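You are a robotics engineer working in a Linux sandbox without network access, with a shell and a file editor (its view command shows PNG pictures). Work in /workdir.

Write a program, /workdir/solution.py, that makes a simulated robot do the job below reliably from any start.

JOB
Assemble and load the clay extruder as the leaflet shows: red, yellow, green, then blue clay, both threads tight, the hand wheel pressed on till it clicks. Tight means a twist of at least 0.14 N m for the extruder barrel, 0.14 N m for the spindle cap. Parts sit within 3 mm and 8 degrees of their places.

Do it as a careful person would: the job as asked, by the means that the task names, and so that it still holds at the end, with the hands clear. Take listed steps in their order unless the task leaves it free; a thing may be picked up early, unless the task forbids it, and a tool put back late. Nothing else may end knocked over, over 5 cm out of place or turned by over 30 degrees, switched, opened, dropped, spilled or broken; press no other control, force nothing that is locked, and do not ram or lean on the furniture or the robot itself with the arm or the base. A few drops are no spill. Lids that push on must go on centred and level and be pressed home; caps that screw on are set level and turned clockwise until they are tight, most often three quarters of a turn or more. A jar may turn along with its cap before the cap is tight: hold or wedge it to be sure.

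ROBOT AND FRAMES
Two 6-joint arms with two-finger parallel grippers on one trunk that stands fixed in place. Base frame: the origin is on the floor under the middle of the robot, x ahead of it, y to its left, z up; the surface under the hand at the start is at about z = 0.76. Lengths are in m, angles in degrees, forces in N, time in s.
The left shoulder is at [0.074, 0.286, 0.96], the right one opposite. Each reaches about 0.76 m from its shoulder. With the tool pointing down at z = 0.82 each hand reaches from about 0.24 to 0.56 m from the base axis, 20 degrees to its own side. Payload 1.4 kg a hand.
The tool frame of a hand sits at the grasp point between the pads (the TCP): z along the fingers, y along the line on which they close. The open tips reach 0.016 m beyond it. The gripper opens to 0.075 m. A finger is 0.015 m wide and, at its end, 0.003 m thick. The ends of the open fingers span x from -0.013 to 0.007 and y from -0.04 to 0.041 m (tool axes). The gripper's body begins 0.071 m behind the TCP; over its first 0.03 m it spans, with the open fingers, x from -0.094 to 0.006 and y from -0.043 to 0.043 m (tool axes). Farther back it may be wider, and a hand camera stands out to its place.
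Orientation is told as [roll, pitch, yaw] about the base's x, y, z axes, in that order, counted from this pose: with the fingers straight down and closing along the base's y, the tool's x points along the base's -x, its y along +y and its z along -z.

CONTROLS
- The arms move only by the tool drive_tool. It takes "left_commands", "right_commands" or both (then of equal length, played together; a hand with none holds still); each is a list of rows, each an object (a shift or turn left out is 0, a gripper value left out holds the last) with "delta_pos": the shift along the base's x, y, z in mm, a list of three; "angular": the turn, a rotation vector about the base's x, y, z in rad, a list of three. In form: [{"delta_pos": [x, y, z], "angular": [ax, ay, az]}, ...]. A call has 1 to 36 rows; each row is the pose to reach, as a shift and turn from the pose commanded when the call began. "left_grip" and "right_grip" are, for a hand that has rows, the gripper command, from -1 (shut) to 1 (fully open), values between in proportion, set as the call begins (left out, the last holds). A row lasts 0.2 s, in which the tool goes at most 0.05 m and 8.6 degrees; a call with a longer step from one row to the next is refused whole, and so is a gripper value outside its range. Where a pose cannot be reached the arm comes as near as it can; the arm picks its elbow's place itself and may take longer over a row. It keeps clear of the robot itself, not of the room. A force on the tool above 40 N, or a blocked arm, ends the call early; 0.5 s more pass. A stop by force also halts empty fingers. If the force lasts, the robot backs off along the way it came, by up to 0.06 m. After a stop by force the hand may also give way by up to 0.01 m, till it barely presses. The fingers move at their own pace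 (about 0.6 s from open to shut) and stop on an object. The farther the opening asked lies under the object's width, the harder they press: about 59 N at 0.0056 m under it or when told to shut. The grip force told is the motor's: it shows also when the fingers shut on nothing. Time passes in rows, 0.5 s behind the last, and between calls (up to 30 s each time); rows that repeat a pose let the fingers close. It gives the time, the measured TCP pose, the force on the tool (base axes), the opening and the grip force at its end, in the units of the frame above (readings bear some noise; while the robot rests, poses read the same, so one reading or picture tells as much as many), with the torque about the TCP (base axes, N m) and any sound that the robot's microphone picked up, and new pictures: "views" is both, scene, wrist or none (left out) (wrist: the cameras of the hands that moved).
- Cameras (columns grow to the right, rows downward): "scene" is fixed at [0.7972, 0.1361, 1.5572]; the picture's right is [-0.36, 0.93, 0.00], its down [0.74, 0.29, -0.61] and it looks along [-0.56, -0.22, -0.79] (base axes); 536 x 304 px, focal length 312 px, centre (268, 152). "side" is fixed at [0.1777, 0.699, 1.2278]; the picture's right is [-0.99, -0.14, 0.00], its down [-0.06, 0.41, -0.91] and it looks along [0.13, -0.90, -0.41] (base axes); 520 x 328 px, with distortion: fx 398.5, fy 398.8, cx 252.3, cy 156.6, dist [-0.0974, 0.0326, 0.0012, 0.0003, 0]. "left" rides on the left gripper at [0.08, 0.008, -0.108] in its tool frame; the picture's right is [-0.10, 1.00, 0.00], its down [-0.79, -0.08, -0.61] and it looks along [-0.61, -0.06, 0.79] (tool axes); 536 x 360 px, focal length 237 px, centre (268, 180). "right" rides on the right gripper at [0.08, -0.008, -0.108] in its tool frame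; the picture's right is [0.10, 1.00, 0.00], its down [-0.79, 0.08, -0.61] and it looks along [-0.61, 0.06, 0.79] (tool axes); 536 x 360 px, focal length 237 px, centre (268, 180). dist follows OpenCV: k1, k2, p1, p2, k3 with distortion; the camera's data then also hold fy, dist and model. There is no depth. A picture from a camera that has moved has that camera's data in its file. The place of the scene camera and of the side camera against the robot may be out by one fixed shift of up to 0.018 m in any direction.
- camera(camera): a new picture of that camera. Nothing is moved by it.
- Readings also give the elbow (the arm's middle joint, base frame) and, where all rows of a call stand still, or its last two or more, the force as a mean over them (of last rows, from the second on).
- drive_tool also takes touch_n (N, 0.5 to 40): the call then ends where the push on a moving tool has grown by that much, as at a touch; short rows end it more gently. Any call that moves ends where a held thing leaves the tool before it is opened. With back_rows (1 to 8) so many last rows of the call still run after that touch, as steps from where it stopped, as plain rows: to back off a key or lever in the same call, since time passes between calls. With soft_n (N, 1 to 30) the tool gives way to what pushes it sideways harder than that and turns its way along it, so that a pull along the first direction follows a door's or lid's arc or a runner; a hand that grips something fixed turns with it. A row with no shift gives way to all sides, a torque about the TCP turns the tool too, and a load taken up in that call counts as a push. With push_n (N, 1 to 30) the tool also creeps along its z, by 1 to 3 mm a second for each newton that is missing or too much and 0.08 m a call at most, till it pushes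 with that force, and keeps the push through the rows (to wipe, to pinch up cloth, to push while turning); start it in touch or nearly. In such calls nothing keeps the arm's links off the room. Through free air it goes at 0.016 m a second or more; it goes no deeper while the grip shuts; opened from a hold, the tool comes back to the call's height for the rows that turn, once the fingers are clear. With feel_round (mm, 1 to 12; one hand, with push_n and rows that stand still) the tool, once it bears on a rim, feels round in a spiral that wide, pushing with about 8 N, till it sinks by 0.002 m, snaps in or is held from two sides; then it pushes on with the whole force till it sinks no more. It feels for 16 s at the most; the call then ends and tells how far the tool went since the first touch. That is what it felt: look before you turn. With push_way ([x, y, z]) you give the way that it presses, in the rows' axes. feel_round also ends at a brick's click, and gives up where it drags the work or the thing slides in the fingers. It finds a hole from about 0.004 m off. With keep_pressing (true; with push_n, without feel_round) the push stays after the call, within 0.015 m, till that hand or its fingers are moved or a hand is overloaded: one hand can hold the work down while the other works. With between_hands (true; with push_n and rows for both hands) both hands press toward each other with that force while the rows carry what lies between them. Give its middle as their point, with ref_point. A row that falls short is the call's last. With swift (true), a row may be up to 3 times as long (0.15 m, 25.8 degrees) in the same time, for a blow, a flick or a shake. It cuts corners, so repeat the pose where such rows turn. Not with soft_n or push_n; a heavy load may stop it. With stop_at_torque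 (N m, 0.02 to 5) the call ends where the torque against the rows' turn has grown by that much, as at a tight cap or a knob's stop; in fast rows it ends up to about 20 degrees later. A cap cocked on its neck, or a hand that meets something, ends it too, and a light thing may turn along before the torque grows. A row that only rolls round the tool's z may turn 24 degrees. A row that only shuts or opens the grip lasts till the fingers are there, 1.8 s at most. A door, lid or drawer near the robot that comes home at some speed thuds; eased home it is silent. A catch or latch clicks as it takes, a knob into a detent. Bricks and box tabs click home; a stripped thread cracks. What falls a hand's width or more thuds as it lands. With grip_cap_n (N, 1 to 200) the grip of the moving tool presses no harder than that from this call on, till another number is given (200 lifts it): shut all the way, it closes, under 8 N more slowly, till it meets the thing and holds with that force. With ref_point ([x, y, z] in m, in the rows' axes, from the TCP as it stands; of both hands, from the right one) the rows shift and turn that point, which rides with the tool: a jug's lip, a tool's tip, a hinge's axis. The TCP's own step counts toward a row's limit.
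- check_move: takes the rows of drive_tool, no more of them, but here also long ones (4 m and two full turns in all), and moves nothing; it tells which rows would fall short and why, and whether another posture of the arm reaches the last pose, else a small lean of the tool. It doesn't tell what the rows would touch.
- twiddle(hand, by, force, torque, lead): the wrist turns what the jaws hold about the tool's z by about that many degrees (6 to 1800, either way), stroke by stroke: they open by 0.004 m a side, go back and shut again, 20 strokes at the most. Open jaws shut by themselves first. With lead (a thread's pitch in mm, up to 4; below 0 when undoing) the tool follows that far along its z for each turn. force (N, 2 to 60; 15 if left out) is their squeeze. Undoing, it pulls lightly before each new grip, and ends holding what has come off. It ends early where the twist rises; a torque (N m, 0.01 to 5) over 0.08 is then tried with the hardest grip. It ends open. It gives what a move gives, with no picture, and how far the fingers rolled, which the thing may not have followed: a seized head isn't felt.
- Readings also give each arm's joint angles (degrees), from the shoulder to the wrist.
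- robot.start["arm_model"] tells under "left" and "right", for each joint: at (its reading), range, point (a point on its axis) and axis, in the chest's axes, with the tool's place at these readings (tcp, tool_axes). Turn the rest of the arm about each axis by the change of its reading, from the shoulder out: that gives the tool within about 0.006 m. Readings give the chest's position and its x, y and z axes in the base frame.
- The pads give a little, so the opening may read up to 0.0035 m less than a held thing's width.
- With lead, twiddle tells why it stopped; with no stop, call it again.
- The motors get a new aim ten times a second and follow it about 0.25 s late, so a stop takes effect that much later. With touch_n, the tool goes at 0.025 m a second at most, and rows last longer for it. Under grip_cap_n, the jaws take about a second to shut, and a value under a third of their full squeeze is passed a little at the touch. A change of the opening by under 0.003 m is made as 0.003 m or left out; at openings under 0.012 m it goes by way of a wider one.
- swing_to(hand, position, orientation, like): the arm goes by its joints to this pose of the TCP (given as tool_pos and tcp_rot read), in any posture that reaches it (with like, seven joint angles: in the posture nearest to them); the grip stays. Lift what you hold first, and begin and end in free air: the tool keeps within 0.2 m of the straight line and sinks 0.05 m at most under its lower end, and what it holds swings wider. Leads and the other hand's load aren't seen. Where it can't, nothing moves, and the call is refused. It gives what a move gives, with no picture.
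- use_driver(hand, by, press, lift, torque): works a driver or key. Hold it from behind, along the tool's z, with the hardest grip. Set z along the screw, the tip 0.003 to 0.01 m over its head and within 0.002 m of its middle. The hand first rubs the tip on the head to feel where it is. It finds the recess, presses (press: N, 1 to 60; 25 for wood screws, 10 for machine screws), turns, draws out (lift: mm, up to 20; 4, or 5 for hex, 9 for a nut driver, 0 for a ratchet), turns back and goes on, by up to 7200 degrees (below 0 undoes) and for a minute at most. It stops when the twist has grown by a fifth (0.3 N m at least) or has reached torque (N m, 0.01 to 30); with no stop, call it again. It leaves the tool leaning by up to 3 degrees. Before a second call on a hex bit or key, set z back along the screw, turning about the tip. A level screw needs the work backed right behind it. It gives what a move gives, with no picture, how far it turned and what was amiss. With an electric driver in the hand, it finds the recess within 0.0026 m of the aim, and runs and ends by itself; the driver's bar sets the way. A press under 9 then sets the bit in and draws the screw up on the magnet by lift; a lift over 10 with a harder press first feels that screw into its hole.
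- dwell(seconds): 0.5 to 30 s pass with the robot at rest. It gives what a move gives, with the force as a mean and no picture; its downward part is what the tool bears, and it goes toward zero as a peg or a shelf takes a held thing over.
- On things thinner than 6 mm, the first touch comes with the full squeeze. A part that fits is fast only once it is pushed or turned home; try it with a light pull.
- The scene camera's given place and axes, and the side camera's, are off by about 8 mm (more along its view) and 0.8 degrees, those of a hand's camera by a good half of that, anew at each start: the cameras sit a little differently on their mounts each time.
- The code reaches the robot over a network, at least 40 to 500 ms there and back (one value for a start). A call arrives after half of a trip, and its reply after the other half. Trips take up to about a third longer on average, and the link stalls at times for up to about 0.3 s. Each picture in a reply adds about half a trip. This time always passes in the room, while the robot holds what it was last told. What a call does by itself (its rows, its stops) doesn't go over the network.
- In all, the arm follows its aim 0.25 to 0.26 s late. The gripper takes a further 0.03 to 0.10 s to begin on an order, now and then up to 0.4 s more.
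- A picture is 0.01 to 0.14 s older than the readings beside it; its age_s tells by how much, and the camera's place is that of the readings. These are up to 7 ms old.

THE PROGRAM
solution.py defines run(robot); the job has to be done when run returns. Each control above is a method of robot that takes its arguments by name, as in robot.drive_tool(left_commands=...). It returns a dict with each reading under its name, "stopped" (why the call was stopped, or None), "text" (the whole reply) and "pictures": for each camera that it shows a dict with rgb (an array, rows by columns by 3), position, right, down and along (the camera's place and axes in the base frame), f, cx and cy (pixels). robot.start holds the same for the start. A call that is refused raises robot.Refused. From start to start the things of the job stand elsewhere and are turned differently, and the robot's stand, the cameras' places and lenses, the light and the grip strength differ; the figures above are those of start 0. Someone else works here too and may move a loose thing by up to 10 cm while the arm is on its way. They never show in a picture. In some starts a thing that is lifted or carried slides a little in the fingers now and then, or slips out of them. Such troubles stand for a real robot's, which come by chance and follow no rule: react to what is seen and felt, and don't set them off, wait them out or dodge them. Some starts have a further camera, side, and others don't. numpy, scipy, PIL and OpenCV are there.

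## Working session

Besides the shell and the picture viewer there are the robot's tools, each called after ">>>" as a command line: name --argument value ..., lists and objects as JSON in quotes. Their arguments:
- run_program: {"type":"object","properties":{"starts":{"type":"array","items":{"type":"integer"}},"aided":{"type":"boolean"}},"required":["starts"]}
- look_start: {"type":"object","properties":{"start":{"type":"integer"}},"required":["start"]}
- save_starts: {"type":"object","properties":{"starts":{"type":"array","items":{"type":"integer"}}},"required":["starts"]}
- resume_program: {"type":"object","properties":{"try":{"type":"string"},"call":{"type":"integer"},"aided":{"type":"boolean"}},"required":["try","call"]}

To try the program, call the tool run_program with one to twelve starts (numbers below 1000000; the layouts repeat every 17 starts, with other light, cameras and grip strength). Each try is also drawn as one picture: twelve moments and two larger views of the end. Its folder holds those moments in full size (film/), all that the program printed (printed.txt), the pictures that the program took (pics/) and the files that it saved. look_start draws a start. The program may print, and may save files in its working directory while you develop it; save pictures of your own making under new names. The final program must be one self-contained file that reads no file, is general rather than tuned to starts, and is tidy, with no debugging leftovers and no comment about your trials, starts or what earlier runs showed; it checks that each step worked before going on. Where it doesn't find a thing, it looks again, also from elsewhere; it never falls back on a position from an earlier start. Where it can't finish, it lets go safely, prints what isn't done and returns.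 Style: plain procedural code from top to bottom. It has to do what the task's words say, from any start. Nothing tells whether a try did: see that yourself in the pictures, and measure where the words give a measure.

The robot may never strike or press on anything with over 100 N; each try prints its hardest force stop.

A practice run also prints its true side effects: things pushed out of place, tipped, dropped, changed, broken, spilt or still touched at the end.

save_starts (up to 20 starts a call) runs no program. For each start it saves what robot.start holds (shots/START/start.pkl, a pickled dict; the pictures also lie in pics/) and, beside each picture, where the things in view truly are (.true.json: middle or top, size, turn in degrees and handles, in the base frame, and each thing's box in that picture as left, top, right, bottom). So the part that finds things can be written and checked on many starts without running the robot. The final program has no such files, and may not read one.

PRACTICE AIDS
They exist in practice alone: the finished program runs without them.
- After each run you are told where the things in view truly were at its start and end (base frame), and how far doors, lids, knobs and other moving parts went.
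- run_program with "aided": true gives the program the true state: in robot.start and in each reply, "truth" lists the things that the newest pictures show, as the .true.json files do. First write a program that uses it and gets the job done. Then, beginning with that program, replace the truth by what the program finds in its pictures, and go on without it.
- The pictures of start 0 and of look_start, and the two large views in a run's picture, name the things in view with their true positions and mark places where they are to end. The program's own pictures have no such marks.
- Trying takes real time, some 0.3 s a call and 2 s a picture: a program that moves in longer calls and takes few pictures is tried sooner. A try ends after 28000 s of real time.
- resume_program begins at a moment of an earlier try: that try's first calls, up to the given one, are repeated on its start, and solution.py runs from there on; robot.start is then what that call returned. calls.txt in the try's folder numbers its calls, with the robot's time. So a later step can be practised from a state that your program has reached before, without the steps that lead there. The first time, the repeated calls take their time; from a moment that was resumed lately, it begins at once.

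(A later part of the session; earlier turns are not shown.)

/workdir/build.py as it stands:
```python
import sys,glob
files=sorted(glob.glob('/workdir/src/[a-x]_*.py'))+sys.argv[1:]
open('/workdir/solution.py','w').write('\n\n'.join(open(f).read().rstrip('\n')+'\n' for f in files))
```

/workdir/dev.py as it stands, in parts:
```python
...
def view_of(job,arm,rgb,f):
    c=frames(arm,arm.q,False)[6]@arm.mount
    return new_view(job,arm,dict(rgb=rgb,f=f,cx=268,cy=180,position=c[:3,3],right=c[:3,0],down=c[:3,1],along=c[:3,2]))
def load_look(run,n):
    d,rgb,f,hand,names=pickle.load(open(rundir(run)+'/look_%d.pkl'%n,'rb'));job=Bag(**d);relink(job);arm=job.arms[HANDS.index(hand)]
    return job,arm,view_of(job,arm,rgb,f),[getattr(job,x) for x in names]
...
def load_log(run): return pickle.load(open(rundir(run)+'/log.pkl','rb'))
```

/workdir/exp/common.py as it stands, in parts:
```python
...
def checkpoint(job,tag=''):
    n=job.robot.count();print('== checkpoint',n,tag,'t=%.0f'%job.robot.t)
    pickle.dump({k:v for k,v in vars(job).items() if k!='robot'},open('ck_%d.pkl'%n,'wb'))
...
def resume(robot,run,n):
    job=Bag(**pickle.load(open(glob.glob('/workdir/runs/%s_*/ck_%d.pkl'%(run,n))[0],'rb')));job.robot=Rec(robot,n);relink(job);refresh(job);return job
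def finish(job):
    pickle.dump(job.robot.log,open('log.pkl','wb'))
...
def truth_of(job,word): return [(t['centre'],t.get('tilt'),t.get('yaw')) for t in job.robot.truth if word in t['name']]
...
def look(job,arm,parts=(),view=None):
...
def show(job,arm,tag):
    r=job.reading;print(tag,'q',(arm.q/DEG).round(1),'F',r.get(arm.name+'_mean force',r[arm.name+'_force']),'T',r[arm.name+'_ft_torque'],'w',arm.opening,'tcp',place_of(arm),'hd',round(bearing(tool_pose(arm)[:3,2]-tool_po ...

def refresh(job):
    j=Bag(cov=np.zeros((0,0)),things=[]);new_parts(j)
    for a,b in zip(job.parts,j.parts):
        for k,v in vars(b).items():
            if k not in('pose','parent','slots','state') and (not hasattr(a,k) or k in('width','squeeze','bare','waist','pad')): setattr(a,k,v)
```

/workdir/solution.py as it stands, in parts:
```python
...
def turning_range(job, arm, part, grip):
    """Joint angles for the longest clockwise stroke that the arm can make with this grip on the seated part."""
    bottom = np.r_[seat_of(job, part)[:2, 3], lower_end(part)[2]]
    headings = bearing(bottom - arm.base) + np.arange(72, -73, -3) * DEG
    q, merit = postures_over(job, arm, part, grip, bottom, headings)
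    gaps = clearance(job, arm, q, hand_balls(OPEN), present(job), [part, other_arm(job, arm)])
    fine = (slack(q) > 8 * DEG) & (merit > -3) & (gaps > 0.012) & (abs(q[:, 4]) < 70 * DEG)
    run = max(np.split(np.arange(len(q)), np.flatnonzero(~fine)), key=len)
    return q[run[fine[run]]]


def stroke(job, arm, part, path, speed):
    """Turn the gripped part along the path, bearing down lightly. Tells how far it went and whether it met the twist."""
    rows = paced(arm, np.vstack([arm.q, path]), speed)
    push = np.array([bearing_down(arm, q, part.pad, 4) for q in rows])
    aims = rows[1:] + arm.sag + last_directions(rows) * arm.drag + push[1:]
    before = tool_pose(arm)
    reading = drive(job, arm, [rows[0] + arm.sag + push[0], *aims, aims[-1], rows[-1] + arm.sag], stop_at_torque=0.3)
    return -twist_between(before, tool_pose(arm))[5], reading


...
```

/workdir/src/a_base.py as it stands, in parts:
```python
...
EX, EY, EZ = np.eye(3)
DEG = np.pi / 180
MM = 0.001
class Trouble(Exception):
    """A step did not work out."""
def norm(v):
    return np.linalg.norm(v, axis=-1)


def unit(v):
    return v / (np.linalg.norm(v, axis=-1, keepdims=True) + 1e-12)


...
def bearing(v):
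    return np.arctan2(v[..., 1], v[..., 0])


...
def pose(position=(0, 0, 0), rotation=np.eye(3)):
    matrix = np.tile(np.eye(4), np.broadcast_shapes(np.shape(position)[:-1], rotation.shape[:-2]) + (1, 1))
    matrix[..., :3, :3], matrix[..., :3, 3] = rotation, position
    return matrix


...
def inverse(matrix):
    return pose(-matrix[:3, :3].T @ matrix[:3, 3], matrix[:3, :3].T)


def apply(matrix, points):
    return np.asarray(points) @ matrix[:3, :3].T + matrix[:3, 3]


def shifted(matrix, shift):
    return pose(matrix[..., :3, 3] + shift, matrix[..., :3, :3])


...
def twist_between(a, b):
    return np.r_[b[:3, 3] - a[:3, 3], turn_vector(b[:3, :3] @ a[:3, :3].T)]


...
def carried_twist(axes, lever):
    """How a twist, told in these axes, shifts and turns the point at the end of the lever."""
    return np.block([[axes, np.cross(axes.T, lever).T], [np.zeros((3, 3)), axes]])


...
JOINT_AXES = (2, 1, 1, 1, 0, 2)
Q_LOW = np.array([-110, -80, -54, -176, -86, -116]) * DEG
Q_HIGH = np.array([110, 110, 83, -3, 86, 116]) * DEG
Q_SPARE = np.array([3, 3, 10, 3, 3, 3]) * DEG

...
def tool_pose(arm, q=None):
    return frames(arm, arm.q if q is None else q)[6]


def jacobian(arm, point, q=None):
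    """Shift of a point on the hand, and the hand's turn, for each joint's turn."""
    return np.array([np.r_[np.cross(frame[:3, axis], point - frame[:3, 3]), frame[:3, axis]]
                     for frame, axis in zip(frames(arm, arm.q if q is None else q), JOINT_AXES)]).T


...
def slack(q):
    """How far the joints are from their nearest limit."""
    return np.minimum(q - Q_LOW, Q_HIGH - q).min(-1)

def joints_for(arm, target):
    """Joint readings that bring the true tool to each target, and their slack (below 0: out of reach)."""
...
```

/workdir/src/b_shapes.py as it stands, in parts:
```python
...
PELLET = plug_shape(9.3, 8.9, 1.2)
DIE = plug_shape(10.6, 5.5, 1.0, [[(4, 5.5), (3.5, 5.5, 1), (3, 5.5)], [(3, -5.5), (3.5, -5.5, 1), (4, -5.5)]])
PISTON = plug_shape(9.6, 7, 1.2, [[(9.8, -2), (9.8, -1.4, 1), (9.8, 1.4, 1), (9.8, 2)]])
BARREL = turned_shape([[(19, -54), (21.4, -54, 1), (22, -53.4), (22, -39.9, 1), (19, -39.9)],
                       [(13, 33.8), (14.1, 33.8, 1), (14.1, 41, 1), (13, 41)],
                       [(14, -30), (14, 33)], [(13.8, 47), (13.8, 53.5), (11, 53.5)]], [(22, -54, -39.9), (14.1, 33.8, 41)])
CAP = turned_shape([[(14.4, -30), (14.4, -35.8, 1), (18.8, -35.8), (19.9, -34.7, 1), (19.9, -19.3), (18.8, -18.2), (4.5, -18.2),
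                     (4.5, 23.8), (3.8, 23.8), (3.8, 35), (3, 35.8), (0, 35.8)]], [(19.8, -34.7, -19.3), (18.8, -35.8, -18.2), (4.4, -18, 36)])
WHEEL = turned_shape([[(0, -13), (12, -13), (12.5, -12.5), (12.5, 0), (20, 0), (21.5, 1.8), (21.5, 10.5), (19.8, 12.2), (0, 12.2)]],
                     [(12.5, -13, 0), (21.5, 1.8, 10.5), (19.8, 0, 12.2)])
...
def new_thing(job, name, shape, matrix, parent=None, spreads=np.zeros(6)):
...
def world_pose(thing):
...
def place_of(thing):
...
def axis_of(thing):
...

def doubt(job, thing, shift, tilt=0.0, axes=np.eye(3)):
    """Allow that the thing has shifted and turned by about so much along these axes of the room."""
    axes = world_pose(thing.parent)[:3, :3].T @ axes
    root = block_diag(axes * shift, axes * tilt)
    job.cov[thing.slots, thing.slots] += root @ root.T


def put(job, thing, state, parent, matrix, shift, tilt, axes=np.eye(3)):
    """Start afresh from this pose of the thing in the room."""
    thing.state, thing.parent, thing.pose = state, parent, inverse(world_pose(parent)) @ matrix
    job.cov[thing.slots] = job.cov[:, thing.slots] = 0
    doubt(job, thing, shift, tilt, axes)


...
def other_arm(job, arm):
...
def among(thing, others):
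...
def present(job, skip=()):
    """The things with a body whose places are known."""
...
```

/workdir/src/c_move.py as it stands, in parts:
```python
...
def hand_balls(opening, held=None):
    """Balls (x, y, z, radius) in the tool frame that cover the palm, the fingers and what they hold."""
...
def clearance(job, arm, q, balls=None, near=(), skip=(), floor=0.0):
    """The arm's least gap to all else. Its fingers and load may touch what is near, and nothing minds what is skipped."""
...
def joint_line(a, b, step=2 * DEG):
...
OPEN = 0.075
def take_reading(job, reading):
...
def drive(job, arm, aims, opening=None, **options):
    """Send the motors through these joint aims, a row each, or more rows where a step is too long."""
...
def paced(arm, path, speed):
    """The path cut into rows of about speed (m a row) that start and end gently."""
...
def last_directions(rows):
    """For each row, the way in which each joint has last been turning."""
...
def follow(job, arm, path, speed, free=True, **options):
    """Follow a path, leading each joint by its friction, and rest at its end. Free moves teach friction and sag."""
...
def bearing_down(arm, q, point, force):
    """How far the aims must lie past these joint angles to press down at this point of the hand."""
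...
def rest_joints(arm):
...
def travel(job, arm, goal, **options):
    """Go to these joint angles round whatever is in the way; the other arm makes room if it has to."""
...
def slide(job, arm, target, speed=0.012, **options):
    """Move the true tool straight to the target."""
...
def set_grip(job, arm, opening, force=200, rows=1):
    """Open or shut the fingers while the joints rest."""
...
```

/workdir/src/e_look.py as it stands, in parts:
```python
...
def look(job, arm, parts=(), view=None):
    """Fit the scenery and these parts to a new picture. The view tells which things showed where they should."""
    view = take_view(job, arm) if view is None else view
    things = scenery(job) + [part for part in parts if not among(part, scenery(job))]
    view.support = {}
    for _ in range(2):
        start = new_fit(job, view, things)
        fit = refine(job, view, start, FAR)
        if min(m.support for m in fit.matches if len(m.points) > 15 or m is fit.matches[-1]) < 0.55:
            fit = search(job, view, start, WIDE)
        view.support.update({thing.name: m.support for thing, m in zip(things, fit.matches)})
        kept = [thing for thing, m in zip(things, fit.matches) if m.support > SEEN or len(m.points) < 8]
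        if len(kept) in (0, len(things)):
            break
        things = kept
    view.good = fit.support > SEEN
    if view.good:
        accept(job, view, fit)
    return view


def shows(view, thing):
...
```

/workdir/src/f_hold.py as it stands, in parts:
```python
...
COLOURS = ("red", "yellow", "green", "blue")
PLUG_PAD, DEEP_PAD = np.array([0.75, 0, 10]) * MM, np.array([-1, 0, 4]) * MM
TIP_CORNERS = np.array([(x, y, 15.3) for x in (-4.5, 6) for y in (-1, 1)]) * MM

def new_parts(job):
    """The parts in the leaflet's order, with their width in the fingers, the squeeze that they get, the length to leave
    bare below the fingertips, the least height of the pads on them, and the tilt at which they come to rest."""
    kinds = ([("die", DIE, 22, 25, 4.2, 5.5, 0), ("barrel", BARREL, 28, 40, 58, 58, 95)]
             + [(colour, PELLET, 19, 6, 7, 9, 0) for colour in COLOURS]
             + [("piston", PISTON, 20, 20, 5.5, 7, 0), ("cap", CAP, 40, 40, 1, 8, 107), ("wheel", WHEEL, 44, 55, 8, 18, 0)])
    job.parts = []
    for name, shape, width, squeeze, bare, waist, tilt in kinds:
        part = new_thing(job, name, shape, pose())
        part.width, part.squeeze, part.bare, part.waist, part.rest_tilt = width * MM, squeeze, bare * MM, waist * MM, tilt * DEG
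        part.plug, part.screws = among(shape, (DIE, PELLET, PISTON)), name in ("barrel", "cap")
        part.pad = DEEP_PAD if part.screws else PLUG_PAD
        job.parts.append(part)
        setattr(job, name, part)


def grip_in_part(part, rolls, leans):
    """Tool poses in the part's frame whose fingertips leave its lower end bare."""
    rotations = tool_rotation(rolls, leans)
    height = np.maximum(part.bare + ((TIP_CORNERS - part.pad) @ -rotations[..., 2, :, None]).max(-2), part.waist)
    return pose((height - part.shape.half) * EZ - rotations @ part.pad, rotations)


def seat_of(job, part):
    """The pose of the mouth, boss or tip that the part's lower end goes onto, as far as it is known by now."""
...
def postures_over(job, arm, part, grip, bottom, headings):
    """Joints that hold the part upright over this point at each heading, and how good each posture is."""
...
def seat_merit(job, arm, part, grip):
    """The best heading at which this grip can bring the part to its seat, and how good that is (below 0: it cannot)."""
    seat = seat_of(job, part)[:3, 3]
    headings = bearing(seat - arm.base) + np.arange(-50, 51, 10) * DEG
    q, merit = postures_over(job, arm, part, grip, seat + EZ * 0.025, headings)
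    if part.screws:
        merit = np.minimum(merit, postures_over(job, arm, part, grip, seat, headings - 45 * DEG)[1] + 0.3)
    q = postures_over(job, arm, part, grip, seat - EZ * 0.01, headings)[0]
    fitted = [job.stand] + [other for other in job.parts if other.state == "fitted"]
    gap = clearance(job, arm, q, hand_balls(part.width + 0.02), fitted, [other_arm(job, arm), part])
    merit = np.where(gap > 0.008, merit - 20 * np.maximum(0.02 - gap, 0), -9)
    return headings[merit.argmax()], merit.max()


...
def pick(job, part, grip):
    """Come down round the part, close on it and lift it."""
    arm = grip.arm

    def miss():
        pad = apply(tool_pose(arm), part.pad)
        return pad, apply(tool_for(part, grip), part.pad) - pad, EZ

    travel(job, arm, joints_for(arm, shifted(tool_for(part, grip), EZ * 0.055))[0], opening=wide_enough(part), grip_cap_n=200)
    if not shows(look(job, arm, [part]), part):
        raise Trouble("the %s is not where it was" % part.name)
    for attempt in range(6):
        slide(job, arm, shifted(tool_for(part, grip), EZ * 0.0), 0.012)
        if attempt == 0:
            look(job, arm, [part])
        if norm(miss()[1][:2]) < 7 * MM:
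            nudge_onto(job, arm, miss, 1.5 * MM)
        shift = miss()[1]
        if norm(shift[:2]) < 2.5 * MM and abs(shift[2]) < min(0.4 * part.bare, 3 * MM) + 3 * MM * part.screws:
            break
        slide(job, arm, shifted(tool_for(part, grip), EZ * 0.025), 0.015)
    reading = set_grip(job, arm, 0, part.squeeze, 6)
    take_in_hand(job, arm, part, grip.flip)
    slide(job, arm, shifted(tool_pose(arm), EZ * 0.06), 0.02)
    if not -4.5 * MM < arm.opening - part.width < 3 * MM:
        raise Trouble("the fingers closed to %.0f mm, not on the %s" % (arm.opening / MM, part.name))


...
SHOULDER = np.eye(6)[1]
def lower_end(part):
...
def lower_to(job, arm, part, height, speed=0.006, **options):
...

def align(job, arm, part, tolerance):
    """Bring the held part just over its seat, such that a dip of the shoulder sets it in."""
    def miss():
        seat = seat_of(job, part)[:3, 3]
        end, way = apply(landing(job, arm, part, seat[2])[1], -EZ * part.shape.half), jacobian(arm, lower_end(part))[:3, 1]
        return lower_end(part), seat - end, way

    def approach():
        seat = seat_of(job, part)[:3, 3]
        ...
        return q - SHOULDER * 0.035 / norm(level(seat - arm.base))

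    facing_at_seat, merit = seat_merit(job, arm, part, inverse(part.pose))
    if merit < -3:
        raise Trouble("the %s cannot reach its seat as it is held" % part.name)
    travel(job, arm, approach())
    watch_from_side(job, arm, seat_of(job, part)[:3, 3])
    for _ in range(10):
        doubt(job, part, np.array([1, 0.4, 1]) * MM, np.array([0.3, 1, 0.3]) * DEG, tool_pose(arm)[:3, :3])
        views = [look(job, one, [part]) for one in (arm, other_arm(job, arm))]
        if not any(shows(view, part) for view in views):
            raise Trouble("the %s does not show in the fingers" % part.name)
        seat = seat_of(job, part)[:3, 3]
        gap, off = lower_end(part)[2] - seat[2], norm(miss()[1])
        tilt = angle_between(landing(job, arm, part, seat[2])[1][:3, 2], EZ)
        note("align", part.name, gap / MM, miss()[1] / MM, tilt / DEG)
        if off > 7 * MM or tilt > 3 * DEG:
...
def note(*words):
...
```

View /workdir/v/a.png

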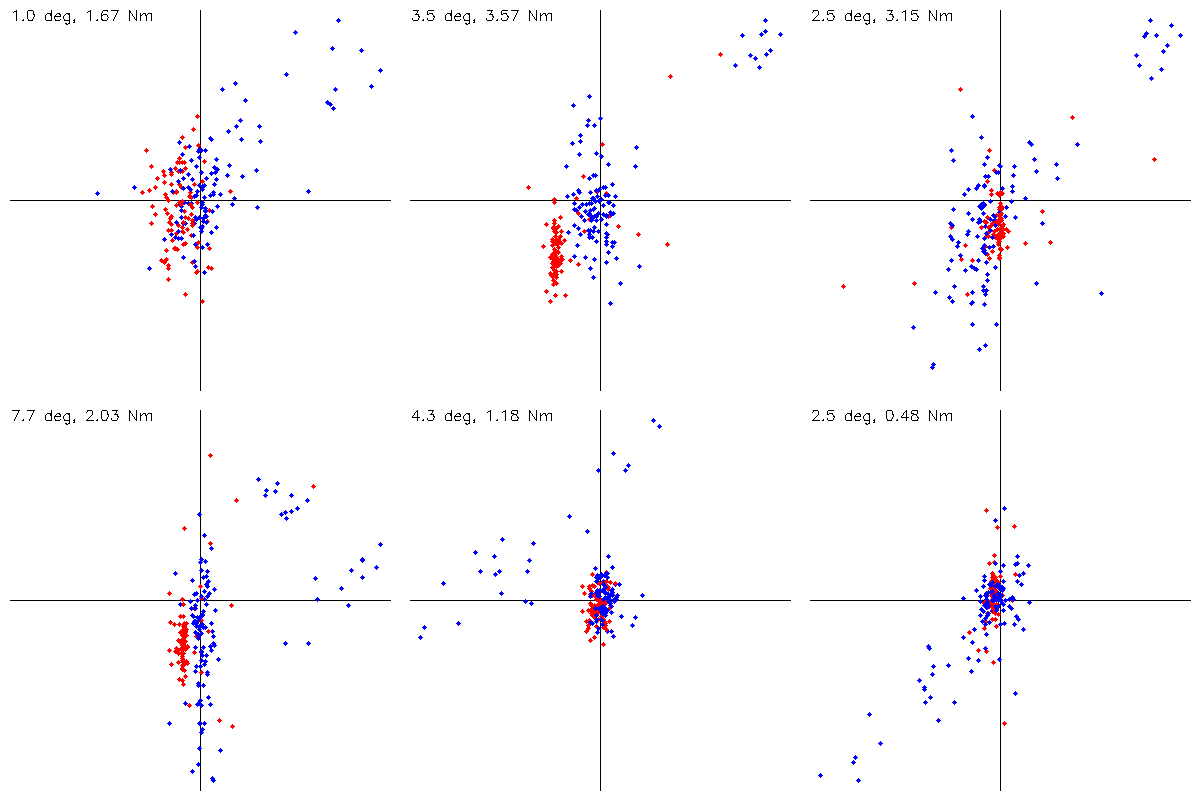

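```bash
cd /workdir && python - <<'E'
s=open('src/b_shapes.py').read()
s=s.replace("(19.9, -34.7, 1), (19.9, -19.3), (18.8, -18.2)","(19.8, -34.8, 1), (19.7, -19.3), (18.6, -18.1)")
a=s.index('def doubt(');b=s.index('def put(')
s=s[:a]+'''def doubt(job, thing, shift, tilt=0.0, axes=np.eye(3), pivot=None):
    """Allow that the thing has shifted, and turned about the pivot, by about so much along these axes of the room."""
    back = world_pose(thing.parent)[:3, :3].T
    lever = np.zeros(3) if pivot is None else back @ (place_of(thing) - pivot)
    root = carried_twist(back @ axes, lever) * np.r_[np.broadcast_to(shift, 3), np.broadcast_to(tilt, 3)]
    job.cov[thing.slots, thing.slots] += root @ root.T


'''+s[b:]
open('src/b_shapes.py','w').write(s)

s=open('src/f_hold.py').read()
a=s.index('def new_parts(');b=s.index('def grip_in_part(')
s=s[:a]+'''def new_parts(job):
    """The parts in the leaflet's order: their width in the fingers, their squeeze (N), the length to leave bare below the
    fingertips, the least height of the pads on them, how deep they enter unforced, and the tilt at which they rest."""
    kinds = ([("die", DIE, 22, 25, 4.2, 5.5, 5, 0), ("barrel", BARREL, 28, 40, 58, 58, 8, 95)]
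             + [(colour, PELLET, 19, 6, 7.5, 9, 8, 0) for colour in COLOURS]
             + [("piston", PISTON, 20, 20, 5.5, 7, 8, 0), ("cap", CAP, 40, 45, -6, 9, 6, 107), ("wheel", WHEEL, 44, 55, 8, 18, 4, 0)])
    job.parts = []
    for name, shape, width, squeeze, bare, waist, entry, tilt in kinds:
        part = new_thing(job, name, shape, pose())
        part.width, part.bare, part.waist, part.entry = np.array([width, bare, waist, entry]) * MM
        part.squeeze, part.rest_tilt = squeeze, tilt * DEG
        part.plug, part.screws = among(shape, (DIE, PELLET, PISTON)), name in ("barrel", "cap")
        part.pad = DEEP_PAD if part.screws else PLUG_PAD
        job.parts.append(part)
        setattr(job, name, part)


'''+s[b:]
s=s.replace("abs(shift[2]) < min(0.4 * part.bare, 3 * MM) + 3 * MM * part.screws","abs(shift[2]) < (0.35 * part.bare if part.plug else 4 * MM)")
a=s.index("        doubt(job, part, np.array([1, 0.4, 1]) * MM");b=s.index("        seat = seat_of(job, part)[:3, 3]\n        gap, off")
s=s[:a]+"        measure_load(job, arm, part)\n"+s[b:]
s=s.replace("def align(job",'''def measure_load(job, arm, part):
    """See with both hands' cameras how the part sits in the fingers, where it may have slid."""
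    tool = tool_pose(arm)
    doubt(job, part, np.array([1.5, 0.4, 1.5]) * MM, np.array([0.3, 3, 0.3]) * DEG, tool[:3, :3], apply(tool, part.pad))
    views = [look(job, one, [part]) for one in (other_arm(job, arm), arm)]
    if not any(shows(view, part) for view in views):
        raise Trouble("the %s does not show in the fingers" % part.name)


def align(job''')
open('src/f_hold.py','w').write(s)

s=open('src/e_look.py').read()
s=s.replace("is fit.matches[-1]) < 0.55:","is fit.matches[-1]) < 0.65:")
open('src/e_look.py','w').write(s)
E
cat > src/g_fit.py <<'E'
# ---------------------------------------------------------------- pushing and turning home

def depth_in_seat(job, part):
    return seat_of(job, part)[2, 3] - lower_end(part)[2]


def entry_depth(arm, part):
    """How deep the held part goes in unforced before its thread, its seat or the fingertips stop it."""
    bare = apply(tool_pose(arm), TIP_CORNERS)[:, 2].min() - lower_end(part)[2]
    return min(part.entry, bare - 0.3 * MM) if part.plug else part.entry


def stir(job, arm, part, force, radius):
    """Bear down lightly and circle, so that the part finds its way in."""
    angles = np.arange(16) * np.pi / 4
    shifts = radius * np.minimum(0.25 + angles / (2 * np.pi), 1) * np.array([np.cos(angles), np.sin(angles)])
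    motion = jacobian(arm, lower_end(part)) * np.array([1, 1, 1, 0.03, 0.03, 0.03])[:, None]
    steps = (np.linalg.pinv(np.vstack([motion, np.diag([0.1, 0.3, 0.15, 0.02, 0.02, 0.05])]))[:, :2] @ shifts).T
    leads = np.tanh(np.diff(steps, axis=0, prepend=0) / (0.08 * DEG)) * arm.drag * (1 - SHOULDER)
    rest = arm.q + arm.sag + SHOULDER * arm.drag + bearing_down(arm, arm.q, part.pad, force)
    drive(job, arm, [rest, *(rest + steps + leads), rest, rest])


def relax(job, arm):
    drive(job, arm, [arm.q + arm.sag])


def set_in(job, arm, part):
    """Line the held part up and lower it into its seat; where it catches on the rim, stir, then lift it and begin again."""
    for _ in range(4):
        align(job, arm, part, 0.7 * MM)
        depth = entry_depth(arm, part)
        lower_to(job, arm, part, seat_of(job, part)[2, 3] - depth - 0.5 * MM, free=False)
        for force, radius in ((1, 1.5), (2, 2.5), (3.5, 3)):
            note("set", part.name, depth_in_seat(job, part) / MM, depth / MM)
            if depth_in_seat(job, part) < depth - 1.5 * MM:
                stir(job, arm, part, force, radius * MM)
        relax(job, arm)
        measure_load(job, arm, part)
        note("set in", part.name, depth_in_seat(job, part) / MM, (seat_of(job, part)[:3, 3] - lower_end(part)) / MM)
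        if depth_in_seat(job, part) > 0.55 * depth and norm((seat_of(job, part)[:3, 3] - lower_end(part))[:2]) < 2.5 * MM:
            return
        lower_to(job, arm, part, seat_of(job, part)[2, 3] + 0.012, free=False)
    raise Trouble("the %s would not go into its seat" % part.name)


def leave_in_place(job, arm, part, depth, opening):
    """Open the fingers; from now on the part belongs to the stand."""
    matrix = seat_of(job, part) @ pose(EZ * (part.shape.half - depth))
    arm.held = None
    put(job, part, "fitted", job.stand, matrix, np.array([0.2, 0.2, 1]) * MM, 0.2 * DEG)
    set_grip(job, arm, opening, rows=2)


def draw_back(job, arm):
    tool = tool_pose(arm)
    slide(job, arm, shifted(tool, unit(0.3 * EZ - tool[:3, 2]) * 0.05), 0.02)


def turning_range(job, arm, part, grip):
    """Joint angles for the longest clockwise stroke that the arm can make with this grip on the seated part."""
    headings = bearing(place_of(part) - arm.base) + np.arange(75, -76, -3) * DEG
    q, merit = postures_over(job, arm, part, grip, lower_end(part), headings)
    gaps = clearance(job, arm, q, hand_balls(OPEN), present(job), [part, other_arm(job, arm)])
    fine = (slack(q) > 8 * DEG) & (merit > -3) & (gaps > 0.012) & (abs(q[:, 4]) < 70 * DEG)
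    run = max(np.split(np.arange(len(q)), np.flatnonzero(~fine)), key=len)
    return q[run[fine[run]]]


def stroke(job, arm, part, path):
    """Turn the gripped part along the path, bearing down lightly. Tells how far it went and whether it met the twist."""
    rows = paced(arm, np.vstack([arm.q, path[1:]]), 0.025)
    push = np.array([bearing_down(arm, q, part.pad, 3) for q in rows])
    aims = rows[1:] + arm.sag + last_directions(rows) * arm.drag + push[1:]
    before = tool_pose(arm)
    reading = drive(job, arm, [rows[0] + arm.sag + push[0], *aims, aims[-1], rows[-1] + arm.sag], stop_at_torque=0.3)
    note("stroke", -twist_between(before, tool_pose(arm))[5] / DEG, reading[arm.name + "_ft_torque"], reading[arm.name + "_force"], str(reading["stopped"]))
    relax(job, arm)
    return -twist_between(before, tool_pose(arm))[5], bool(reading["stopped"])
E
cat > exp/e15.py <<'E'
def run(robot):
    job=resume(robot,'020',497);L,R=job.arms;part=job.cap;arm=R;o=L
    def tell(tag):
        job.robot.camera(camera='scene');print(tag,truth_of(job,'cap'),truth_of(job,'barrel'),truth_of(job,'stand'),round(depth_in_seat(job,part)/MM,1),'t',job.robot.t)
    try:
        take_reading(job,job.robot.dwell(seconds=.5))
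        set_in(job,arm,part);tell('in');checkpoint(job,'in')
        path=turning_range(job,arm,part,inverse(part.pose));i=norm(path-arm.q).argmin();print(len(path),i)
        stroke(job,arm,part,path[i:]);tell('first')
        leave_in_place(job,arm,part,6.3*MM,OPEN);draw_back(job,arm);tell('back')
        opts=[(a,lean,len(turning_range(job,a,part,grip_in_part(part,0.,lean*DEG)))) for a in job.arms for lean in range(20,91,10)];print([(a.name,l,n) for a,l,n in opts])
        arm,lean,_=max(opts,key=lambda x:x[2]-abs(x[1]-45)/10);grip=grip_in_part(part,0.,lean*DEG);o=other_arm(job,arm);print(arm.name,lean)
        travel(job,o,rest_joints(o))
        path=turning_range(job,arm,part,grip);T=tool_pose(arm,path[len(path)//2])
        travel(job,arm,joints_for(arm,shifted(T,-T[:3,2]*.075))[0],opening=OPEN);look(job,arm,[part])
        path=turning_range(job,arm,part,grip);slide(job,arm,tool_pose(arm,path[len(path)//2]),.015);tell('round');checkpoint(job,'round')
        total=0
        for k in range(12):
            path=turning_range(job,arm,part,grip);i=norm(path-arm.q).argmin()
            follow(job,arm,path[:i+1][::-1],.04);print('err',((place_of(arm)-tool_pose(arm,path[0])[:3,3])/MM).round(1))
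            set_grip(job,arm,0,20,5)
            a,met=stroke(job,arm,part,path);total+=a
            set_grip(job,arm,OPEN,rows=2);tell('total %.0f'%(total/DEG));checkpoint(job,'stroke')
            part.pose=shifted(part.pose,-EZ*a/(2*np.pi)*2*MM)
            if met and a<25*DEG: break
    except Exception: traceback.print_exc(file=__import__('sys').stdout)
    finish(job)
E
sed -i "s/k in('width','squeeze','bare','waist','pad')/k in('width','squeeze','bare','waist','pad','entry')/" exp/common.py
python build.py exp/common.py exp/e15.py; cat > t30.py <<'E'
from dev import *
job,arm,v,parts=load_look('022',500);part=job.cap
_,a2,v2,_=load_look('022',501)
tool=tool_pose(arm);doubt(job, part, np.array([1.5, 0.4, 1.5]) * MM, np.array([0.3, 3, 0.3]) * DEG, tool[:3, :3], apply(tool, part.pad))
for a,vv in ((job.arms[0],v2),(arm,v)):
    w=view_of(job,a,vv.rgb,vv.f);look(job,a,[part],w);print(w.support,place_of(part),np.arccos(axis_of(part)[2])/DEG)
E
python t30.py
```

```text
{'mat': np.float64(0.9321924413343953), 'stand': np.float64(0.8908226923599643), 'barrel': np.float64(0.846262089552072), 'cap': np.float64(0.7636357399316778)} [0.4738 0.0122 0.9971] 1.4006338388434516
{'mat': np.float64(0.0), 'stand': np.float64(0.0), 'barrel': np.float64(0.7922710346340907), 'cap': np.float64(0.7406092269412979)} [0.4747 0.0103 0.9975] 2.1089459762163822
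```

>>> resume_program --try "020_start10" --call 497 --aided true

```text
start 10: the program ran to its end; ended at 913 s after 54 calls; force stops 0; side effects: ext head is still touched; picture: runs/023_start10/film.png
truly, at the start (base frame, m): brass die middle [0.332, -0.037, 0.774], turned 174.0 degrees; clay pellet middle [0.436, -0.088, 0.778], turned 75.0 degrees; clay pellet middle [0.342, 0.085, 0.778], turned 78.0 degrees; clay pellet middle [0.303, 0.038, 0.778], turned 2.0 degrees; clay pellet middle [0.335, 0.146, 0.778], turned -7.0 degrees; piston middle [0.362, 0.293, 0.776], turned 60.0 degrees; extruder barrel middle [0.416, 0.244, 0.788], turned 92.0 degrees; spindle cap middle [0.512, -0.156, 0.783], turned 75.0 degrees; hand wheel middle [0.351, -0.278, 0.782], turned -65.0 degrees; extruder board middle [0.42, 0.01, 0.764], turned -90.0 degrees; extruder stand middle [0.47, 0.01, 0.799], turned -90.0 degrees; extruder leaflet middle [0.7, -0.003, 0.893], turned -86.0 degrees
truly, at the end (base frame, m): brass die middle [0.47, 0.009, 0.829], turned -169.0 degrees; clay pellet middle [0.47, 0.008, 0.844], turned 48.0 degrees; clay pellet middle [0.47, 0.009, 0.862], turned 90.0 degrees; clay pellet middle [0.471, 0.009, 0.88], turned 18.0 degrees; clay pellet middle [0.471, 0.009, 0.898], turned -12.0 degrees; piston middle [0.471, 0.008, 0.914], turned 7.0 degrees; extruder barrel middle [0.47, 0.009, 0.869], turned -153.0 degrees; spindle cap middle [0.471, 0.009, 0.953], turned -132.0 degrees; hand wheel middle [0.351, -0.279, 0.782], turned -65.0 degrees; extruder stand middle [0.47, 0.009, 0.799], turned -91.0 degrees; extruder board middle [0.421, 0.009, 0.764], turned -90.0 degrees; extruder leaflet middle [0.7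, -0.003, 0.893], turned -86.0 degrees; kneaded clay lump middle [0.879, -0.02, 0.773]; burnt clay offcut middle [0.76, -0.29, 0.766], turned -90.0 degrees
0.4 -0.   0.  -0.2] [array([ 0.5, -1.3,  1. ])] 0.1s
align cap 36.29 [-0.86  0.91  0.  ] 6.8
  look 511 left {'mat': 0.87, 'stand': 0.9, 'barrel': 0.85, 'cap': 0.82} [-0.2  0.   0.   0.  -0.   0. ] [array([-0.2,  1.3, -6.7])] 1.1s
  look 512 right {'mat': 0.0, 'stand': 0.0, 'barrel': 0.79, 'cap': 0.76} [ 1.2  0.8  3.4  0.2 -0.4  0. ] [array([-0.2,  0.1,  1.6])] 0.9s
align cap 2.79 [0.1  0.03 0.  ] 5.09
  look 517 left {'mat': 0.91, 'stand': 0.89, 'barrel': 0.85, 'cap': 0.77} [-0.  -0.  -0.1 -0.  -0.   0. ] [array([ 0.1,  0.5, -2. ])] 0.2s
  look 518 right {'mat': 0.0, 'stand': 0.0, 'barrel': 0.77, 'cap': 0.66} [ 0.2  0.4  0.9  0.  -0.   0. ] [array([-0.3,  0.1,  1.3])] 0.1s
align cap -2.56 [-0.5  -0.41 -0.  ] 5.63
  look 528 left {'mat': 0.91, 'stand': 0.9, 'barrel': 0.85, 'cap': 0.81} [-0.1 -0.2 -0.1 -0.   0.  -0. ] [array([-0.6, -0.2, -1.1])] 0.1s
  look 529 right {'mat': 0.0, 'stand': 0.0, 'barrel': 0.71, 'cap': 0.69} [ 0.5 -0.2  0.7  0.  -0.  -0.1] [array([ 0.1, -0.5,  0.8])] 0.1s
align cap -2.95 [-0.67 -0.45  0.  ] 4.84
  look 539 left {'mat': 0.91, 'stand': 0.9, 'barrel': 0.86, 'cap': 0.81} [-0.1 -0.2 -0.2  0.   0.   0. ] [array([-0.4, -0.4, -0.4])] 0.1s
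  look 540 right {'mat': 0.0, 'stand': 0.0, 'barrel': 0.71, 'cap': 0.69} [ 0.3 -1.  -0.  -0.1  0.  -0.1] [array([ 0.5, -1. ,  0.1])] 0.1s
align cap -3.15 [-0.62 -0.31  0.  ] 4.15
  look 545 left {'mat': 0.9, 'stand': 0.82, 'barrel': 0.84, 'cap': 0.57} [ 0.2 -0.2  0.1 -0.  -0.1 -0.1] [array([-2.2, -1. ,  0.4])] 1.3s
  look 546 right {'mat': 0.0, 'stand': 0.0, 'barrel': 0.74, 'cap': 0.71} [-0.6 -0.3 -0.6 -0.1  0.2 -0. ] [array([ 0.2,  0.2, -1. ])] 0.1s
align cap -2.73 [-0.35 -0.39 -0.  ] 0.25
set cap 4.92 6.0
set cap 4.92 6.0
set cap 4.92 6.0
  look 549 left {'mat': 0.92, 'stand': 0.84, 'barrel': 0.83, 'cap': 0.83} [ 0.  0. -0.  0. -0. -0.] [array([ 0.3,  0.3, -0.2])] 0.1s
  look 550 right {'mat': 0.0, 'stand': 0.0, 'barrel': 0.77, 'cap': 0.69} [ 0.3 -0.1  0.3 -0.  -0.  -0. ] [array([-0. , -0.3,  0.5])] 0.1s
set in cap 4.54 [-0.63 -0.47  4.54]
in [([0.471, 0.009, 0.953], 0, -132.0)] [([0.47, 0.009, 0.869], 0, -153.0)] [([0.47, 0.009, 0.799], 0, -91.0)] 4.5 t 911.7
== checkpoint 551 in t=912
Traceback (most recent call last):
  File "solution.py", line 1429, in run
    path=turning_range(job,arm,part,inverse(part.pose));i=norm(path-arm.q).argmin();print(len(path),i)
                                                          ~~~~~~~~~~~~~~~~~~~~~~~^^
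ValueError: attempt to get argmin of an empty sequence
```

```bash
cd /workdir && head -22 runs/023*/printed.txt | cut -c1-200; cat > t31.py <<'E'
from dev import *
for e in load_log('023'):
    r=e['r']
    if e['call']=='drive_tool': print(e['n'],[k for k in e['args']],len(e['args'].get('right_commands',e['args'].get('left_commands'))),r['right_joint angles'],r['right_tool_pos'],r['right_force'],r['stopped'])
E
python t31.py | head -20; cat runs/023*/calls.txt | sed -n '478,505p' | cut -c1-200
```

```text
  look 500 left {'mat': 0.91, 'stand': 0.89, 'barrel': 0.86, 'cap': 0.74} [-0.1 -0.1 -0.   0.  -0.  -0. ] [array([ 2.9,  2.2, -0.1])] 1.2s
  look 501 right {'mat': 0.0, 'stand': 0.0, 'barrel': 0.73, 'cap': 0.72} [ 0.9 -0.7  0.4 -0.   0.  -0.2] [array([ 0.5, -1.3,  1. ])] 0.1s
align cap 36.29 [-0.86  0.91  0.  ] 6.8
  look 511 left {'mat': 0.87, 'stand': 0.9, 'barrel': 0.85, 'cap': 0.82} [-0.2  0.   0.   0.  -0.   0. ] [array([-0.2,  1.3, -6.7])] 1.1s
  look 512 right {'mat': 0.0, 'stand': 0.0, 'barrel': 0.79, 'cap': 0.76} [ 1.2  0.8  3.4  0.2 -0.4  0. ] [array([-0.2,  0.1,  1.6])] 0.9s
align cap 2.79 [0.1  0.03 0.  ] 5.09
  look 517 left {'mat': 0.91, 'stand': 0.89, 'barrel': 0.85, 'cap': 0.77} [-0.  -0.  -0.1 -0.  -0.   0. ] [array([ 0.1,  0.5, -2. ])] 0.2s
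  look 518 right {'mat': 0.0, 'stand': 0.0, 'barrel': 0.77, 'cap': 0.66} [ 0.2  0.4  0.9  0.  -0.   0. ] [array([-0.3,  0.1,  1.3])] 0.1s
align cap -2.56 [-0.5  -0.41 -0.  ] 5.63
  look 528 left {'mat': 0.91, 'stand': 0.9, 'barrel': 0.85, 'cap': 0.81} [-0.1 -0.2 -0.1 -0.   0.  -0. ] [array([-0.6, -0.2, -1.1])] 0.1s
  look 529 right {'mat': 0.0, 'stand': 0.0, 'barrel': 0.71, 'cap': 0.69} [ 0.5 -0.2  0.7  0.  -0.  -0.1] [array([ 0.1, -0.5,  0.8])] 0.1s
align cap -2.95 [-0.67 -0.45  0.  ] 4.84
  look 539 left {'mat': 0.91, 'stand': 0.9, 'barrel': 0.86, 'cap': 0.81} [-0.1 -0.2 -0.2  0.   0.   0. ] [array([-0.4, -0.4, -0.4])] 0.1s
  look 540 right {'mat': 0.0, 'stand': 0.0, 'barrel': 0.71, 'cap': 0.69} [ 0.3 -1.  -0.  -0.1  0.  -0.1] [array([ 0.5, -1. ,  0.1])] 0.1s
align cap -3.15 [-0.62 -0.31  0.  ] 4.15
  look 545 left {'mat': 0.9, 'stand': 0.82, 'barrel': 0.84, 'cap': 0.57} [ 0.2 -0.2  0.1 -0.  -0.1 -0.1] [array([-2.2, -1. ,  0.4])] 1.3s
  look 546 right {'mat': 0.0, 'stand': 0.0, 'barrel': 0.74, 'cap': 0.71} [-0.6 -0.3 -0.6 -0.1  0.2 -0. ] [array([ 0.2,  0.2, -1. ])] 0.1s
align cap -2.73 [-0.35 -0.39 -0.  ] 0.25
set cap 4.92 6.0
set cap 4.92 6.0
set cap 4.92 6.0
  look 549 left {'mat': 0.92, 'stand': 0.84, 'barrel': 0.83, 'cap': 0.83} [ 0.  0. -0.  0. -0. -0.] [array([ 0.3,  0.3, -0.2])] 0.1s
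499 ['right_commands'] 5 [34.7, 30.9, 0.0, 131.8, -77.9, 87.3, -1.7] [0.4909, 0.0065, 0.9482] [-0.8, 0.3, -2.3] None
502 ['right_commands'] 8 [34.8, 33.8, 0.0, 133.6, -84.2, 87.4, -0.9] [0.4854, 0.0039, 0.9378] [0.0, 0.2, -1.6] None
503 ['right_commands'] 6 [34.7, 37.0, 0.0, 131.2, -84.0, 87.1, -1.4] [0.4922, 0.0088, 0.9238] [0.0, 0.4, -0.6] None
504 ['right_commands'] 2 [34.7, 37.0, 0.0, 131.8, -83.9, 87.3, -1.4] [0.4906, 0.0064, 0.9199] [0.2, -0.3, -1.2] None
505 ['right_commands'] 2 [34.7, 37.0, 0.0, 131.8, -83.9, 87.2, -1.4] [0.4903, 0.0067, 0.9201] [0.7, 0.7, 0.3] None
506 ['right_commands'] 2 [34.7, 37.0, 0.0, 131.8, -83.9, 87.2, -1.4] [0.4905, 0.0067, 0.9201] [-0.4, 0.4, -0.5] None
507 ['right_commands'] 2 [34.7, 37.0, 0.0, 131.8, -83.9, 87.2, -1.4] [0.4904, 0.0067, 0.9201] [0.6, 0.4, -0.3] None
508 ['right_commands'] 2 [34.7, 37.0, 0.0, 131.8, -83.9, 87.2, -1.4] [0.4906, 0.0065, 0.9202] [1.0, 0.6, -0.7] None
509 ['right_commands'] 2 [34.7, 37.0, 0.0, 131.8, -83.9, 87.2, -1.4] [0.4904, 0.0067, 0.9202] [-0.5, -0.2, 0.8] None
510 ['right_commands'] 2 [34.7, 37.0, 0.0, 131.8, -83.9, 87.2, -1.4] [0.4908, 0.0064, 0.9202] [-0.3, -0.2, -0.3] None
513 ['right_commands'] 8 [34.3, 34.8, 0.0, 133.2, -84.1, 86.3, -0.3] [0.487, 0.0034, 0.9315] [-1.4, 0.1, 0.6] None
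514 ['right_commands'] 8 [34.3, 37.7, 0.0, 131.1, -83.9, 86.4, -0.7] [0.4928, 0.0077, 0.918] [-2.4, -1.4, 1.4] None
515 ['right_commands'] 2 [34.3, 37.7, 0.0, 131.1, -83.9, 86.4, -0.7] [0.4927, 0.0075, 0.9179] [0.5, 0.3, 3.6] None
516 ['right_commands'] 2 [34.3, 37.7, 0.0, 131.6, -83.9, 86.4, -0.7] [0.491, 0.0064, 0.9153] [-0.4, -0.5, 1.0] None
519 ['right_commands'] 8 [34.3, 36.2, 0.0, 132.4, -84.0, 86.4, 0.0] [0.4893, 0.0049, 0.9238] [0.8, 1.4, -0.9] None
520 ['right_commands'] 8 [34.2, 37.9, 0.0, 131.3, -83.9, 86.1, -0.6] [0.4919, 0.0072, 0.9146] [-4.8, -2.6, 4.2] None
521 ['right_commands'] 2 [34.3, 37.9, 0.0, 131.3, -83.9, 86.2, -0.6] [0.4916, 0.0073, 0.9148] [-1.7, -1.7, 2.5] None
522 ['right_commands'] 2 [34.3, 37.9, 0.0, 131.4, -83.9, 86.3, -0.6] [0.4916, 0.0072, 0.9148] [-1.4, -1.2, 2.3] None
523 ['right_commands'] 2 [34.4, 37.8, 0.0, 131.4, -83.9, 86.3, -0.6] [0.491, 0.0078, 0.9149] [-0.5, 0.1, 1.5] None
524 ['right_commands'] 2 [34.6, 37.8, 0.0, 131.4, -83.9, 86.7, -0.6] [0.4907, 0.0082, 0.9149] [0.1, -0.5, 1.2] None
478 815.4 s drive_tool
479 817.9 s drive_tool
480 820.0 s drive_tool
481 820.3 s camera
482 827.1 s drive_tool
483 830.5 s drive_tool
484 830.7 s camera
485 831.3 s camera
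486 833.5 s drive_tool
487 834.7 s drive_tool
488 835.8 s drive_tool
489 837.0 s drive_tool
490 838.1 s drive_tool
491 839.3 s drive_tool
492 839.6 s camera
493 840.1 s camera
494 842.1 s drive_tool
495 843.3 s drive_tool
496 843.6 s camera
497 844.1 s camera
498 845.4 s dwell
499 847.2 s drive_tool
500 847.6 s camera
501 849.2 s camera
502 851.8 s drive_tool
503 853.7 s drive_tool
504 854.8 s drive_tool
505 856.0 s drive_tool
```

```bash
cd /workdir && sed -i 's/Q_LOW = np.array(\[-110, -80, -54, -176, -86, -116\])/Q_LOW = np.array([-110, -80, -54, -173, -86, -116])/; s/Q_SPARE = np.array(\[3, 3, 10, 3, 3, 3\])/Q_SPARE = np.array([3, 3, 10, 5, 3, 3])/' src/a_base.py && python - <<'E'
s=open('exp/e15.py').read()
s=s.replace("resume(robot,'020',497)","resume(robot,'023',551)")
a=s.index("        set_in(");b=s.index("        leave_in_place")
s=s[:a]+s[b:]
s=s.replace("6.3*MM","6*MM")
open('exp/e15.py','w').write(s)
E
python build.py exp/common.py exp/e15.py
```

```text
(no output)
```

>>> resume_program --try "023_start10" --call 551 --aided true

```text
start 10: the program ran to its end; ended at 916 s after 2 calls; force stops 0; side effects: none; picture: runs/024_start10/film.png
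truly, at the start (base frame, m): brass die middle [0.332, -0.037, 0.774], turned 174.0 degrees; clay pellet middle [0.436, -0.088, 0.778], turned 75.0 degrees; clay pellet middle [0.342, 0.085, 0.778], turned 78.0 degrees; clay pellet middle [0.303, 0.038, 0.778], turned 2.0 degrees; clay pellet middle [0.335, 0.146, 0.778], turned -7.0 degrees; piston middle [0.362, 0.293, 0.776], turned 60.0 degrees; extruder barrel middle [0.416, 0.244, 0.788], turned 92.0 degrees; spindle cap middle [0.512, -0.156, 0.783], turned 75.0 degrees; hand wheel middle [0.351, -0.278, 0.782], turned -65.0 degrees; extruder board middle [0.42, 0.01, 0.764], turned -90.0 degrees; extruder stand middle [0.47, 0.01, 0.799], turned -90.0 degrees; extruder leaflet middle [0.7, -0.003, 0.893], turned -86.0 degrees
truly, at the end (base frame, m): brass die middle [0.471, 0.008, 0.829], turned -170.0 degrees; clay pellet middle [0.471, 0.007, 0.844], turned 48.0 degrees; clay pellet middle [0.471, 0.008, 0.862], turned 89.0 degrees; clay pellet middle [0.471, 0.008, 0.88], turned 17.0 degrees; clay pellet middle [0.471, 0.007, 0.898], turned -12.0 degrees; piston middle [0.471, 0.007, 0.914], turned 24.0 degrees; extruder barrel middle [0.471, 0.008, 0.869], turned -153.0 degrees; spindle cap middle [0.474, 0.017, 0.956], turned -131.0 degrees; hand wheel middle [0.351, -0.279, 0.782], turned -65.0 degrees; extruder stand middle [0.471, 0.008, 0.799], turned -92.0 degrees; extruder board middle [0.42, 0.009, 0.764], turned -90.0 degrees; extruder leaflet middle [0.7, -0.003, 0.893], turned -86.0 degrees; kneaded clay lump middle [0.879, -0.02, 0.773]; burnt clay offcut middle [0.76, -0.29, 0.766], turned -90.0 degrees
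Traceback (most recent call last):
  File "solution.py", line 1428, in run
    leave_in_place(job,arm,part,6*MM,OPEN);draw_back(job,arm);tell('back')
                                           ~~~~~~~~~^^^^^^^^^
  File "solution.py", line 1320, in draw_back
    slide(job, arm, shifted(tool, unit(0.3 * EZ - tool[:3, 2]) * 0.05), 0.02)
    ~~~~~^^^^^^^^^^^^^^^^^^^^^^^^^^^^^^^^^^^^^^^^^^^^^^^^^^^^^^^^^^^^^^^^^^^^
  File "solution.py", line 660, in slide
    return follow(job, arm, tool_line(arm, target), speed, **options)
                            ~~~~~~~~~^^^^^^^^^^^^^
  File "solution.py", line 516, in tool_line
    raise Trouble("out of the %s arm's reach" % arm.name)
<run_path>.Trouble: out of the right arm's reach
```

```bash
cd /workdir && cat runs/024*/printed.txt | cut -c1-250
```

```text
Traceback (most recent call last):
  File "solution.py", line 1428, in run
    leave_in_place(job,arm,part,6*MM,OPEN);draw_back(job,arm);tell('back')
                                           ~~~~~~~~~^^^^^^^^^
  File "solution.py", line 1320, in draw_back
    slide(job, arm, shifted(tool, unit(0.3 * EZ - tool[:3, 2]) * 0.05), 0.02)
    ~~~~~^^^^^^^^^^^^^^^^^^^^^^^^^^^^^^^^^^^^^^^^^^^^^^^^^^^^^^^^^^^^^^^^^^^^
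  File "solution.py", line 660, in slide
    return follow(job, arm, tool_line(arm, target), speed, **options)
                            ~~~~~~~~~^^^^^^^^^^^^^
  File "solution.py", line 516, in tool_line
    raise Trouble("out of the %s arm's reach" % arm.name)
<run_path>.Trouble: out of the right arm's reach
```

```bash
cd /workdir && python - <<'E'
s=open('src/g_fit.py').read()
a=s.index('def draw_back(');b=s.index('def turning_range(')
s=s[:a]+'''def lift(job, arm, height):
    """Raise the hand by the shoulder alone."""
    follow(job, arm, joint_line(arm.q, arm.q + SHOULDER * height / jacobian(arm, place_of(arm))[2, 1]), 0.015, free=False)


'''+s[b:]
open('src/g_fit.py','w').write(s)
s=open('exp/e15.py').read()
s=s.replace("resume(robot,'023',551)","resume(robot,'020',497)").replace("draw_back(job,arm)","lift(job,arm,.04)")
s=s.replace("        leave_in_place(","""        lower_to(job,arm,part,seat_of(job,part)[2,3]-6.5*MM,free=False);tell('low')
        for force, radius in ((1, 1.5), (2, 2.5), (3.5, 3)):
            if depth_in_seat(job, part) < 4.5 * MM: stir(job, arm, part, force, radius * MM);tell('stirred')
        relax(job,arm);measure_load(job,arm,part);tell('in');checkpoint(job,'in')
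        leave_in_place(""")
open('exp/e15.py','w').write(s)
E
python build.py exp/common.py exp/e15.py
```

```text
(no output)
```

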